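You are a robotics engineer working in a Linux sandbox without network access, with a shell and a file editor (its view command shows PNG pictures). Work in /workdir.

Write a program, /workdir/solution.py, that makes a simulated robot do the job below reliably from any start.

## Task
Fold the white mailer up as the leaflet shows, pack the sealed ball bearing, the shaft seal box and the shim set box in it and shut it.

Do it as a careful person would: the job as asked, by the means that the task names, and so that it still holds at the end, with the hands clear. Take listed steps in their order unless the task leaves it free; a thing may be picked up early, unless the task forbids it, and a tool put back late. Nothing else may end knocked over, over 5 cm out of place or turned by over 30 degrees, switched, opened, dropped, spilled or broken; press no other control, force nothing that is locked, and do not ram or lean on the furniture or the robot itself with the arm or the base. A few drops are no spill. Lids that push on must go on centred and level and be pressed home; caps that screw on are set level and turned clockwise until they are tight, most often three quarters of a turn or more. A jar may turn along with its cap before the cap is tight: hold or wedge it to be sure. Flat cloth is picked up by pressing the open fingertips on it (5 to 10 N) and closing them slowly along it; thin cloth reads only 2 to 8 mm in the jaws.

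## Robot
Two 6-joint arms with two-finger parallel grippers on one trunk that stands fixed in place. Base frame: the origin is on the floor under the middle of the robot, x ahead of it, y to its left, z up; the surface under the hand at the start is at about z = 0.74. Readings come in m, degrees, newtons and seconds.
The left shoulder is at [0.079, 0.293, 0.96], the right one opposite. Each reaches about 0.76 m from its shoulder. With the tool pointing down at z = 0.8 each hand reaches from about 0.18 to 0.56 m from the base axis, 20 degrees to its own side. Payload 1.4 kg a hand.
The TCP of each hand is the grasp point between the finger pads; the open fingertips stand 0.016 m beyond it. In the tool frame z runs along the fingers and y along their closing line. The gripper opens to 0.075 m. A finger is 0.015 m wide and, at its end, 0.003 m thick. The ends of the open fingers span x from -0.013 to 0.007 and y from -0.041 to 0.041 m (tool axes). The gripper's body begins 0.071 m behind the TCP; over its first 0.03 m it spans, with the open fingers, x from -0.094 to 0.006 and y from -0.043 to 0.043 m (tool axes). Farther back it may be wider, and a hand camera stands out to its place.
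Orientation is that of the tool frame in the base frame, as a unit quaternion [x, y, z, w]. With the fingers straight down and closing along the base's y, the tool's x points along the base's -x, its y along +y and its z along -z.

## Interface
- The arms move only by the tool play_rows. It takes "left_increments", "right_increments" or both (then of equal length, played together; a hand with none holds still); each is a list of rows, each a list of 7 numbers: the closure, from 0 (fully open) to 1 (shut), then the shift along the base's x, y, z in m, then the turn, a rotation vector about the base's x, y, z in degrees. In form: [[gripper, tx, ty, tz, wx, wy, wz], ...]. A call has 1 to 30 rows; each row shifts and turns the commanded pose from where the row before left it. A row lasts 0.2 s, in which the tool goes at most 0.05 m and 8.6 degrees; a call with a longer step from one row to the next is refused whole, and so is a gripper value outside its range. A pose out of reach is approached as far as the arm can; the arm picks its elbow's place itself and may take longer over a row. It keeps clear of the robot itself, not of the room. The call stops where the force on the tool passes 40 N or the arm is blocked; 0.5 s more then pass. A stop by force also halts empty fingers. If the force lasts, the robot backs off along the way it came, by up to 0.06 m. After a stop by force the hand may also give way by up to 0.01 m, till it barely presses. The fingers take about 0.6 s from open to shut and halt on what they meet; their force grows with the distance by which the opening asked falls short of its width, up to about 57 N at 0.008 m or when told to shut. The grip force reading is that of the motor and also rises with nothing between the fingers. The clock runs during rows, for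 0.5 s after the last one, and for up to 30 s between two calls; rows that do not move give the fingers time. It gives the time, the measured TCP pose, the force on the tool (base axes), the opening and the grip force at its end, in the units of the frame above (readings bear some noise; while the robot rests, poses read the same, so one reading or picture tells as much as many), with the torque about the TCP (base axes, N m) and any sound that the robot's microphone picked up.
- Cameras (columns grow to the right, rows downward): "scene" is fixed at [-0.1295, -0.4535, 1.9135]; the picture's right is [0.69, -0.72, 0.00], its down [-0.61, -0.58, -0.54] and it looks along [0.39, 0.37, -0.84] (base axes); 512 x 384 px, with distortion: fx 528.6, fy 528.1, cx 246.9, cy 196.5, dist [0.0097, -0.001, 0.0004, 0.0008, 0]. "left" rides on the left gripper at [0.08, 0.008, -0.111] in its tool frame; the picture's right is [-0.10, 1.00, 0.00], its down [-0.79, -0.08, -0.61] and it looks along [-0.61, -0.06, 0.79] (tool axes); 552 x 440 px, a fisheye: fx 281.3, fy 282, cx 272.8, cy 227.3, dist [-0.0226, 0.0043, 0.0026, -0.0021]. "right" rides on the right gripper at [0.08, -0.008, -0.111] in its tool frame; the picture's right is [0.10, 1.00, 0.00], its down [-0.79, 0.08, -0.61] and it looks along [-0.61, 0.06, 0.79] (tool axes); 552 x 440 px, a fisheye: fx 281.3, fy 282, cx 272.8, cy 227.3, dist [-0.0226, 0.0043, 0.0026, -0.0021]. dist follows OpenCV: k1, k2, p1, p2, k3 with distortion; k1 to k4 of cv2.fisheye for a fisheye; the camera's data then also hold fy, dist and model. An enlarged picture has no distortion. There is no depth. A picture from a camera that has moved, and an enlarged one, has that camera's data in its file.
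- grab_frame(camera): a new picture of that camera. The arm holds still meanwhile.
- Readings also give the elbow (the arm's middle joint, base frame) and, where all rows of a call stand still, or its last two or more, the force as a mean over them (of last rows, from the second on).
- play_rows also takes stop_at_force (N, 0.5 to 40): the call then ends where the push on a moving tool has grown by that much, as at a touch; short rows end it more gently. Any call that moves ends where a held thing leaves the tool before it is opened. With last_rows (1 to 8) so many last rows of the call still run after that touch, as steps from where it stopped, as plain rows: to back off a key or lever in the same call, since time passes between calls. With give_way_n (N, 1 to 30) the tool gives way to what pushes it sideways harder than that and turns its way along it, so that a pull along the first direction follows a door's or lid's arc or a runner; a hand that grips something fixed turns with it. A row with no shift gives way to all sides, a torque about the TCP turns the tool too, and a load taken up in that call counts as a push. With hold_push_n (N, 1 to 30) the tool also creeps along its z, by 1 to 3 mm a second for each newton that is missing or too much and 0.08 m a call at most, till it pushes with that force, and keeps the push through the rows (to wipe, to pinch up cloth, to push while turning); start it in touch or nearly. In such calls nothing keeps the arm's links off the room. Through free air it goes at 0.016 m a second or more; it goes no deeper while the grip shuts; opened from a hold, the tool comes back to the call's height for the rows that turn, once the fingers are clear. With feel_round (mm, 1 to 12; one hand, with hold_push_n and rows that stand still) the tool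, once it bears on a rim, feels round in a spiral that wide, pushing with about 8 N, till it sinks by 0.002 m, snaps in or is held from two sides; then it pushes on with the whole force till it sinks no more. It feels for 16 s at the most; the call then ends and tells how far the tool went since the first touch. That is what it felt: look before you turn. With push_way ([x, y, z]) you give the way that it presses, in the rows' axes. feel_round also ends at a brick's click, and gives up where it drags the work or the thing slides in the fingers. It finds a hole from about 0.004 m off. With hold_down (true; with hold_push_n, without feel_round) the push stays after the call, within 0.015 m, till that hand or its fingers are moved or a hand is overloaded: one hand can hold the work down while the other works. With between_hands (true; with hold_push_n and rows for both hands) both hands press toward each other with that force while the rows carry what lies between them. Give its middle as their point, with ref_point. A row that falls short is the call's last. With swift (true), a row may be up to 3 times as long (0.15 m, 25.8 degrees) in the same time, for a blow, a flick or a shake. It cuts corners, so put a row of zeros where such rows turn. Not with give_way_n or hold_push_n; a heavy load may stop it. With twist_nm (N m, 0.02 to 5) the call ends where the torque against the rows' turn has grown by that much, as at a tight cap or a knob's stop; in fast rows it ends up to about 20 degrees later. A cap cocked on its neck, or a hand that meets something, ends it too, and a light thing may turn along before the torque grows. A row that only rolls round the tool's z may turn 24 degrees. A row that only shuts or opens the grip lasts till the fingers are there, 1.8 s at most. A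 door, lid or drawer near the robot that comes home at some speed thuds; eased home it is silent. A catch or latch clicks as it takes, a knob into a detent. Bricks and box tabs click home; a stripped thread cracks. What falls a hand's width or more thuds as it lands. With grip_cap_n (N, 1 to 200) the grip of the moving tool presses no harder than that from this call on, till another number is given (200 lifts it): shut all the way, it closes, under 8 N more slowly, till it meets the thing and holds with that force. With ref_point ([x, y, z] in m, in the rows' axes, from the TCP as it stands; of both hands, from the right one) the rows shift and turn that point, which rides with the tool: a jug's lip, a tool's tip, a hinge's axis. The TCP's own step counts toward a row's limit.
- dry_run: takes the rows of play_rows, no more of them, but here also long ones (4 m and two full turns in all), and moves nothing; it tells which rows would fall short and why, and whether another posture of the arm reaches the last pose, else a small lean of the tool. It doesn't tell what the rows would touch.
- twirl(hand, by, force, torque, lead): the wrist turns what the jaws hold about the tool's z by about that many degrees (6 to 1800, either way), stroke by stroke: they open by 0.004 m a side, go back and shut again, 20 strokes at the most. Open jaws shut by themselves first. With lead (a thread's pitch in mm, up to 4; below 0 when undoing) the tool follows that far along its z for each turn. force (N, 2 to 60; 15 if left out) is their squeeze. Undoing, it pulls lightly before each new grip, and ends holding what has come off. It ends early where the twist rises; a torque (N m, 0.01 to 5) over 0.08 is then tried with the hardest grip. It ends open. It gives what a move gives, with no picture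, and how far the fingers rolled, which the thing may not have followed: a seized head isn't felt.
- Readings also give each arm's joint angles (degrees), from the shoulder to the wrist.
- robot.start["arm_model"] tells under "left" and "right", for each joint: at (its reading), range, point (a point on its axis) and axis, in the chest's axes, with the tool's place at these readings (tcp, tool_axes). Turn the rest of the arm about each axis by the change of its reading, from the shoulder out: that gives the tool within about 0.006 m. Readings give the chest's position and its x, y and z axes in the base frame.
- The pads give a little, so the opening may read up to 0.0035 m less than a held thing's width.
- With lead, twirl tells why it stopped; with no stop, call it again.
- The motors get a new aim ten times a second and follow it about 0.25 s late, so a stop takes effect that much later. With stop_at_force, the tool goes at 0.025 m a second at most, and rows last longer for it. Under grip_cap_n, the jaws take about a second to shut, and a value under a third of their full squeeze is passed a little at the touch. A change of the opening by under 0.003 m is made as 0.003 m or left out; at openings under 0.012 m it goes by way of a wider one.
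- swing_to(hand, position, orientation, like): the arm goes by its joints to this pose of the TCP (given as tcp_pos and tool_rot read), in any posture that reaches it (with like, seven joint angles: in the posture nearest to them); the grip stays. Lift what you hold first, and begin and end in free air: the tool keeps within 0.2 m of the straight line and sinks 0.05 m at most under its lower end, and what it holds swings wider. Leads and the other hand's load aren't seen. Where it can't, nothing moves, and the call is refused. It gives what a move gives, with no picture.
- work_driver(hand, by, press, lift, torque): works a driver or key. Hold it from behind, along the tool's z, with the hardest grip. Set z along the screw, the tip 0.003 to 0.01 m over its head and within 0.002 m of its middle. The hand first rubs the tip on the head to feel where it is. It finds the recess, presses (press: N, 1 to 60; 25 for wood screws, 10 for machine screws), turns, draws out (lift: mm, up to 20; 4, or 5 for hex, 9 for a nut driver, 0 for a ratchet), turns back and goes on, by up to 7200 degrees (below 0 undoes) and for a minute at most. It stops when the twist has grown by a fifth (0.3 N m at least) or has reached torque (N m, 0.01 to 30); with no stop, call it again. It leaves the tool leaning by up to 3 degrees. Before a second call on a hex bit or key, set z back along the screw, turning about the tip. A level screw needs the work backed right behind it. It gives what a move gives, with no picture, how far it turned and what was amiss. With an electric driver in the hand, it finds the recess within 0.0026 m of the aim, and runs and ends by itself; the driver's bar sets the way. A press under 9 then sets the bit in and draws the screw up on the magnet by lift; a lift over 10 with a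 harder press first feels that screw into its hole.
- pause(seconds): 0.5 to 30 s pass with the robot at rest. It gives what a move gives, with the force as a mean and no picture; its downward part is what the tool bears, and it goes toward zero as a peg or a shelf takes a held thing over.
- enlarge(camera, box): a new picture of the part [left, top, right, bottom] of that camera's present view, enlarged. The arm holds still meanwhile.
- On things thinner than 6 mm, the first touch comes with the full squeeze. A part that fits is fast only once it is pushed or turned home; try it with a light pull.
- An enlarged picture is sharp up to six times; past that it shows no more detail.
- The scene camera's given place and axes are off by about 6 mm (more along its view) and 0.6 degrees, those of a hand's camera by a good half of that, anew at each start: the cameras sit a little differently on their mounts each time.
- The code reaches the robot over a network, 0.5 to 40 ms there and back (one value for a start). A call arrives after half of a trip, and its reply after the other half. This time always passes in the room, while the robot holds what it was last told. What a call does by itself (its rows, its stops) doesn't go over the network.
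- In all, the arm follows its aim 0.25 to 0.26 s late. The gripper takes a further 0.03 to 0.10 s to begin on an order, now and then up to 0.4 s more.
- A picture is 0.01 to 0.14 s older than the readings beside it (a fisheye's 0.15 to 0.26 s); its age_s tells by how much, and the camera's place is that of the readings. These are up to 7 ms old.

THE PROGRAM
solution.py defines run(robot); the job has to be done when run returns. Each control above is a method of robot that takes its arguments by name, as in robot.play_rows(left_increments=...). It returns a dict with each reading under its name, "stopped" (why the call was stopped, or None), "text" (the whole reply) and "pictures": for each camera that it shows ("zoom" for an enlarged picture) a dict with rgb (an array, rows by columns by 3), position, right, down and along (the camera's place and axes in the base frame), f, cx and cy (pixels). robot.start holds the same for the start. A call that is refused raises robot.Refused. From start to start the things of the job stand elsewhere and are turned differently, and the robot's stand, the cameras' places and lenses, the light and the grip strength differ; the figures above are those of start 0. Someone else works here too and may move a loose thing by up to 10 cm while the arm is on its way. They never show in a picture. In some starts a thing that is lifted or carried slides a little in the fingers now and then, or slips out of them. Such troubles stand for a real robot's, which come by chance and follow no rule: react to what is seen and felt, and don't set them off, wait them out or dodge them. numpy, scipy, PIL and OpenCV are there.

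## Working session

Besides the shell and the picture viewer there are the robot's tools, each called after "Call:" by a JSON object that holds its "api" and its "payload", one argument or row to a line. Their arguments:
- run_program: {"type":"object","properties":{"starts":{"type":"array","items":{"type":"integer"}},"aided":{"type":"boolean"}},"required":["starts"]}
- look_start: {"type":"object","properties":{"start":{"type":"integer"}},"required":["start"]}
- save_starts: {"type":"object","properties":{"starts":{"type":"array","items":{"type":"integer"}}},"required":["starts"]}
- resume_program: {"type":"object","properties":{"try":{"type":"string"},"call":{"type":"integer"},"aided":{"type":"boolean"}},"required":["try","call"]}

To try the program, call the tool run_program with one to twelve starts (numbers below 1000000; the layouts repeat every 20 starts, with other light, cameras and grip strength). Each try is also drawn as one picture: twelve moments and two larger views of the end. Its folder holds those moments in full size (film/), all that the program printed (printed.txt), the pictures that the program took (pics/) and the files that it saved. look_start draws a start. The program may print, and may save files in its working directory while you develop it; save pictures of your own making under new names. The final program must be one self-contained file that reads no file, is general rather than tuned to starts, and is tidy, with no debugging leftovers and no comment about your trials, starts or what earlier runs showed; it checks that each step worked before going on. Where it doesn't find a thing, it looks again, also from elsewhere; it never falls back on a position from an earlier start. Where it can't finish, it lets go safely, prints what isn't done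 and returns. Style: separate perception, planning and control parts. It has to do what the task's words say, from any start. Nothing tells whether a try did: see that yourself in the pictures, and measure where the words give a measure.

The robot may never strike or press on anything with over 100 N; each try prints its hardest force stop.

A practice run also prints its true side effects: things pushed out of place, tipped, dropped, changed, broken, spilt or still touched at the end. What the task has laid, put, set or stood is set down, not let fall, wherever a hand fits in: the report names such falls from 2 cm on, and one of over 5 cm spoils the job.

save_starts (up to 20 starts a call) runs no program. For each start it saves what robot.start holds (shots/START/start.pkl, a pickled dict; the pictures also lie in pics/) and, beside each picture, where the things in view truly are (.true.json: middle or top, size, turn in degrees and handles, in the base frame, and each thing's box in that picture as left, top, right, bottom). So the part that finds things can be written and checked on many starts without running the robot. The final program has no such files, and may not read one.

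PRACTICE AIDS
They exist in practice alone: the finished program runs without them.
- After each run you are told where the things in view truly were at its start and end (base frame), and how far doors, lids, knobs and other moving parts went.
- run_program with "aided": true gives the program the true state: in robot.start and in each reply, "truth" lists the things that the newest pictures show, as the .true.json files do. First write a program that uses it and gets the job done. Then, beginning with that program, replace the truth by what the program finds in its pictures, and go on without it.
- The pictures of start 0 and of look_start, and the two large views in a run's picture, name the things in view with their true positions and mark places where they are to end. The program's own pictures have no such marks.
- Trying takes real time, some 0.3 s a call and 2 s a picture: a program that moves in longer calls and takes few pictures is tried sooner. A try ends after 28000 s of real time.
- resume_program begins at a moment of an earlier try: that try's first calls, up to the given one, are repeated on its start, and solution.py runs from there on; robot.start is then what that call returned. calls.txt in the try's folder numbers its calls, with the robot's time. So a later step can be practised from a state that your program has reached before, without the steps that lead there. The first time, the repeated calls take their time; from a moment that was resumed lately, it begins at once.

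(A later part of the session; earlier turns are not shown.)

View /workdir/tmp/a.png

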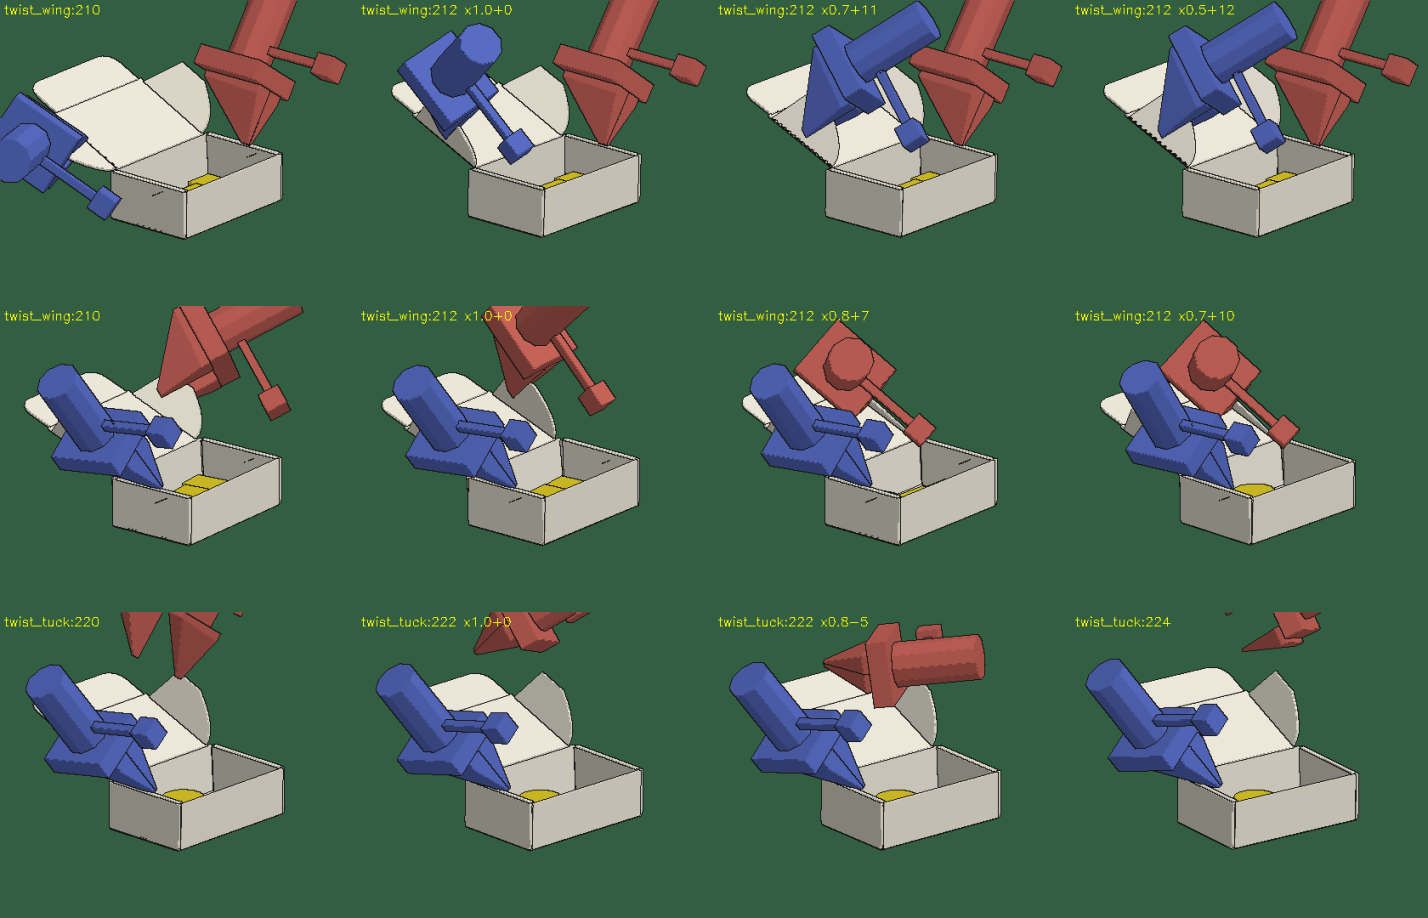

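```bash
cd /workdir && ls -la . src tmp ck | head -120
```

```text
.:
total 116
drwxr-xr-x 10 agent agent  4096 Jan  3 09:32 .
drwxr-xr-x 22 root  root   4096 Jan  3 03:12 ..
drwxr-xr-x  2 agent agent  4096 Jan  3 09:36 __pycache__
drwxr-xr-x  3 agent agent  4096 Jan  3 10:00 ck
-rw-r--r--  1 agent agent 11081 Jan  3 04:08 dev.py
-rw-r--r--  1 agent agent  2802 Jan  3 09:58 exp.py
-rw-r--r--  1 agent agent  8690 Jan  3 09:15 lab.py
-rw-r--r--  1 agent agent  4761 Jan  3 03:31 model.py
drwxr-xr-x  2 agent agent  4096 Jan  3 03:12 pics
-rw-r--r--  1 agent agent   709 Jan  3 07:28 pics.py
drwxr-xr-x 52 agent agent  4096 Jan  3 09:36 runs
drwxr-xr-x 22 agent agent  4096 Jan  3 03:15 shots
-rw-r--r--  1 agent agent  1036 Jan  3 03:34 show.py
-rw-r--r--  1 agent agent 13494 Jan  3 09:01 sim.py
-rw-r--r--  1 agent agent    63 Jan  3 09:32 solution.py
drwxr-xr-x  2 agent agent  4096 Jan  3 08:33 src
drwxr-xr-x  3 agent agent  4096 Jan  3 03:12 start0
drwxr-xr-x  2 agent agent  4096 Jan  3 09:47 tmp

ck:
total 708
drwxr-xr-x  3 agent agent  4096 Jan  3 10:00 .
drwxr-xr-x 10 agent agent  4096 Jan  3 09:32 ..
-rw-r--r--  1 agent agent 20152 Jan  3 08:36 11_131.8_111.pkl
-rw-r--r--  1 agent agent 20158 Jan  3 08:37 11_146.7_66.pkl
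-rw-r--r--  1 agent agent 20149 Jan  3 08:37 11_171.0_70.pkl
-rw-r--r--  1 agent agent 20179 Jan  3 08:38 11_209.8_67.pkl
-rw-r--r--  1 agent agent 20229 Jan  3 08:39 11_269.3_65.pkl
-rw-r--r--  1 agent agent 19646 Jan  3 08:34 11_30.4_87.pkl
-rw-r--r--  1 agent agent 20218 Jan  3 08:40 11_327.9_70.pkl
-rw-r--r--  1 agent agent 20260 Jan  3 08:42 11_380.9_28.pkl
-rw-r--r--  1 agent agent 20321 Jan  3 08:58 11_387.5_63.pkl
-rw-r--r--  1 agent agent 20365 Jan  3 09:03 11_390.0_62.pkl
-rw-r--r--  1 agent agent 20362 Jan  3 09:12 11_397.4_76.pkl
-rw-r--r--  1 agent agent 20212 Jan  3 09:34 11_409.2_94.pkl
-rw-r--r--  1 agent agent 19661 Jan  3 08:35 11_45.2_112.pkl
-rw-r--r--  1 agent agent 20424 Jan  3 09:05 11_455.3_47.pkl
-rw-r--r--  1 agent agent 20253 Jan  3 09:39 11_492.7_43.pkl
-rw-r--r--  1 agent agent 20019 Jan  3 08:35 11_80.8_115.pkl
-rw-r--r--  1 agent agent 20185 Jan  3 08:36 6_135.9_104.pkl
-rw-r--r--  1 agent agent 20208 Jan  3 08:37 6_152.3_34.pkl
-rw-r--r--  1 agent agent 20182 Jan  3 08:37 6_179.2_50.pkl
-rw-r--r--  1 agent agent 20231 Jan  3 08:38 6_215.8_45.pkl
-rw-r--r--  1 agent agent 20280 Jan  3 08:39 6_278.1_47.pkl
-rw-r--r--  1 agent agent 19849 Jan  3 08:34 6_30.2_109.pkl
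-rw-r--r--  1 agent agent 20268 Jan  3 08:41 6_337.4_49.pkl
-rw-r--r--  1 agent agent 20316 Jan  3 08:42 6_388.4_46.pkl
-rw-r--r--  1 agent agent 19858 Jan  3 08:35 6_47.6_83.pkl
-rw-r--r--  1 agent agent 20063 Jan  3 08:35 6_83.4_114.pkl
drwxr-xr-x  2 agent agent  4096 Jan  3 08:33 old
-rw-r--r--  1 agent agent  8646 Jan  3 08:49 sim_back.pkl
-rw-r--r--  1 agent agent  8666 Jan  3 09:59 sim_bearing.pkl
-rw-r--r--  1 agent agent  8653 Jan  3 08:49 sim_drag.pkl
-rw-r--r--  1 agent agent  8693 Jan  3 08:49 sim_earsL.pkl
-rw-r--r--  1 agent agent  8685 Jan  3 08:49 sim_earsR.pkl
-rw-r--r--  1 agent agent  8674 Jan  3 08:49 sim_front.pkl
-rw-r--r--  1 agent agent  6214 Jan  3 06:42 sim_liftL.pkl
-rw-r--r--  1 agent agent  8659 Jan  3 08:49 sim_nip.pkl
-rw-r--r--  1 agent agent  8868 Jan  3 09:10 sim_rollL.pkl
-rw-r--r--  1 agent agent  8653 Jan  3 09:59 sim_seal.pkl
-rw-r--r--  1 agent agent  8648 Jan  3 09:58 sim_shim.pkl
-rw-r--r--  1 agent agent  8792 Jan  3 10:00 sim_tuck.pkl
-rw-r--r--  1 agent agent  8638 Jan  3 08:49 sim_wing.pkl
-rw-r--r--  1 agent agent  8771 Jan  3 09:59 sim_wingL.pkl
-rw-r--r--  1 agent agent  8785 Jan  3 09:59 sim_wingR.pkl

src:
total 84
drwxr-xr-x  2 agent agent  4096 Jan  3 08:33 .
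drwxr-xr-x 10 agent agent  4096 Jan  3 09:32 ..
-rw-r--r--  1 agent agent  9565 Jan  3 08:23 a_geometry.py
-rw-r--r--  1 agent agent 15123 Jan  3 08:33 b_sight.py
-rw-r--r--  1 agent agent 19349 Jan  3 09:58 c_plan.py
-rw-r--r--  1 agent agent 10262 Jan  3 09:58 d_arms.py
-rw-r--r--  1 agent agent  3571 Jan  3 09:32 e_eyes.py
-rw-r--r--  1 agent agent 11926 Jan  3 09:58 f_job.py

tmp:
total 105120
drwxr-xr-x  2 agent agent     4096 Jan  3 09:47 .
drwxr-xr-x 10 agent agent     4096 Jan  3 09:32 ..
-rw-r--r--  1 agent agent   382909 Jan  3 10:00 a.png
-rw-r--r--  1 agent agent    42067 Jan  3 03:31 cal.pkl
-rw-r--r--  1 agent agent      768 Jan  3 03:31 cal1.py
-rw-r--r--  1 agent agent     2193 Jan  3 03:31 cal2.py
-rw-r--r--  1 agent agent     2723 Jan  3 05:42 creep_solution.py
-rw-r--r--  1 agent agent      615 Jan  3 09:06 f1.py
-rw-r--r--  1 agent agent      666 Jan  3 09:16 f2.py
-rw-r--r--  1 agent agent     1115 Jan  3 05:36 feas.py
-rw-r--r--  1 agent agent     2976 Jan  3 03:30 fitgeo.py
-rw-r--r--  1 agent agent     1121 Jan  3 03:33 fr.py
-rw-r--r--  1 agent agent     1183 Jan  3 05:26 hand.py
-rw-r--r--  1 agent agent      670 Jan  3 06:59 id1.py
-rw-r--r--  1 agent agent     1528 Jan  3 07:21 id2.py
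-rw-r--r--  1 agent agent     1106 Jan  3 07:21 id3.py
-rw-r--r--  1 agent agent     2114 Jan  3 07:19 ident.py
-rw-r--r--  1 agent agent      612 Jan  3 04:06 kp.py
-rw-r--r--  1 agent agent 92427347 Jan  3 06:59 log.pkl
-rw-r--r--  1 agent agent    11604 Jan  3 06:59 log.txt
-rw-r--r--  1 agent agent     1189 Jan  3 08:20 p1.py
-rw-r--r--  1 agent agent     2197 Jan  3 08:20 p2.py
-rw-r--r--  1 agent agent     1809 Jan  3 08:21 p3.py
-rw-r--r--  1 agent agent     1147 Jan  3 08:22 p4.py
-rw-r--r--  1 agent agent     1668 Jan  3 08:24 p5.py
-rw-r--r--  1 agent agent     1439 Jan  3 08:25 p6.py
-rw-r--r--  1 agent agent      452 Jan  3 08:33 p7.py
-rw-r--r--  1 agent agent      799 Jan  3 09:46 r1.py
-rw-r--r--  1 agent agent      436 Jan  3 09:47 r2.py
-rw-r--r--  1 agent agent  8280128 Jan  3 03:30 rect.npy
-rw-r--r--  1 agent agent  1307664 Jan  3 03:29 rect.png
-rw-r--r--  1 agent agent      438 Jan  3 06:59 replay.py
-rw-r--r--  1 agent agent  2484898 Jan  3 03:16 scenes0.png
-rw-r--r--  1 agent agent  2532051 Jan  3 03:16 scenes1.png
-rw-r--r--  1 agent agent      998 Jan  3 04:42 survey.py
-rw-r--r--  1 agent agent      896 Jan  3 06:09 t1.py
-rw-r--r--  1 agent agent      779 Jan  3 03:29 v1.py
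-rw-r--r--  1 agent agent     1122 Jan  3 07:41 x1.py
```

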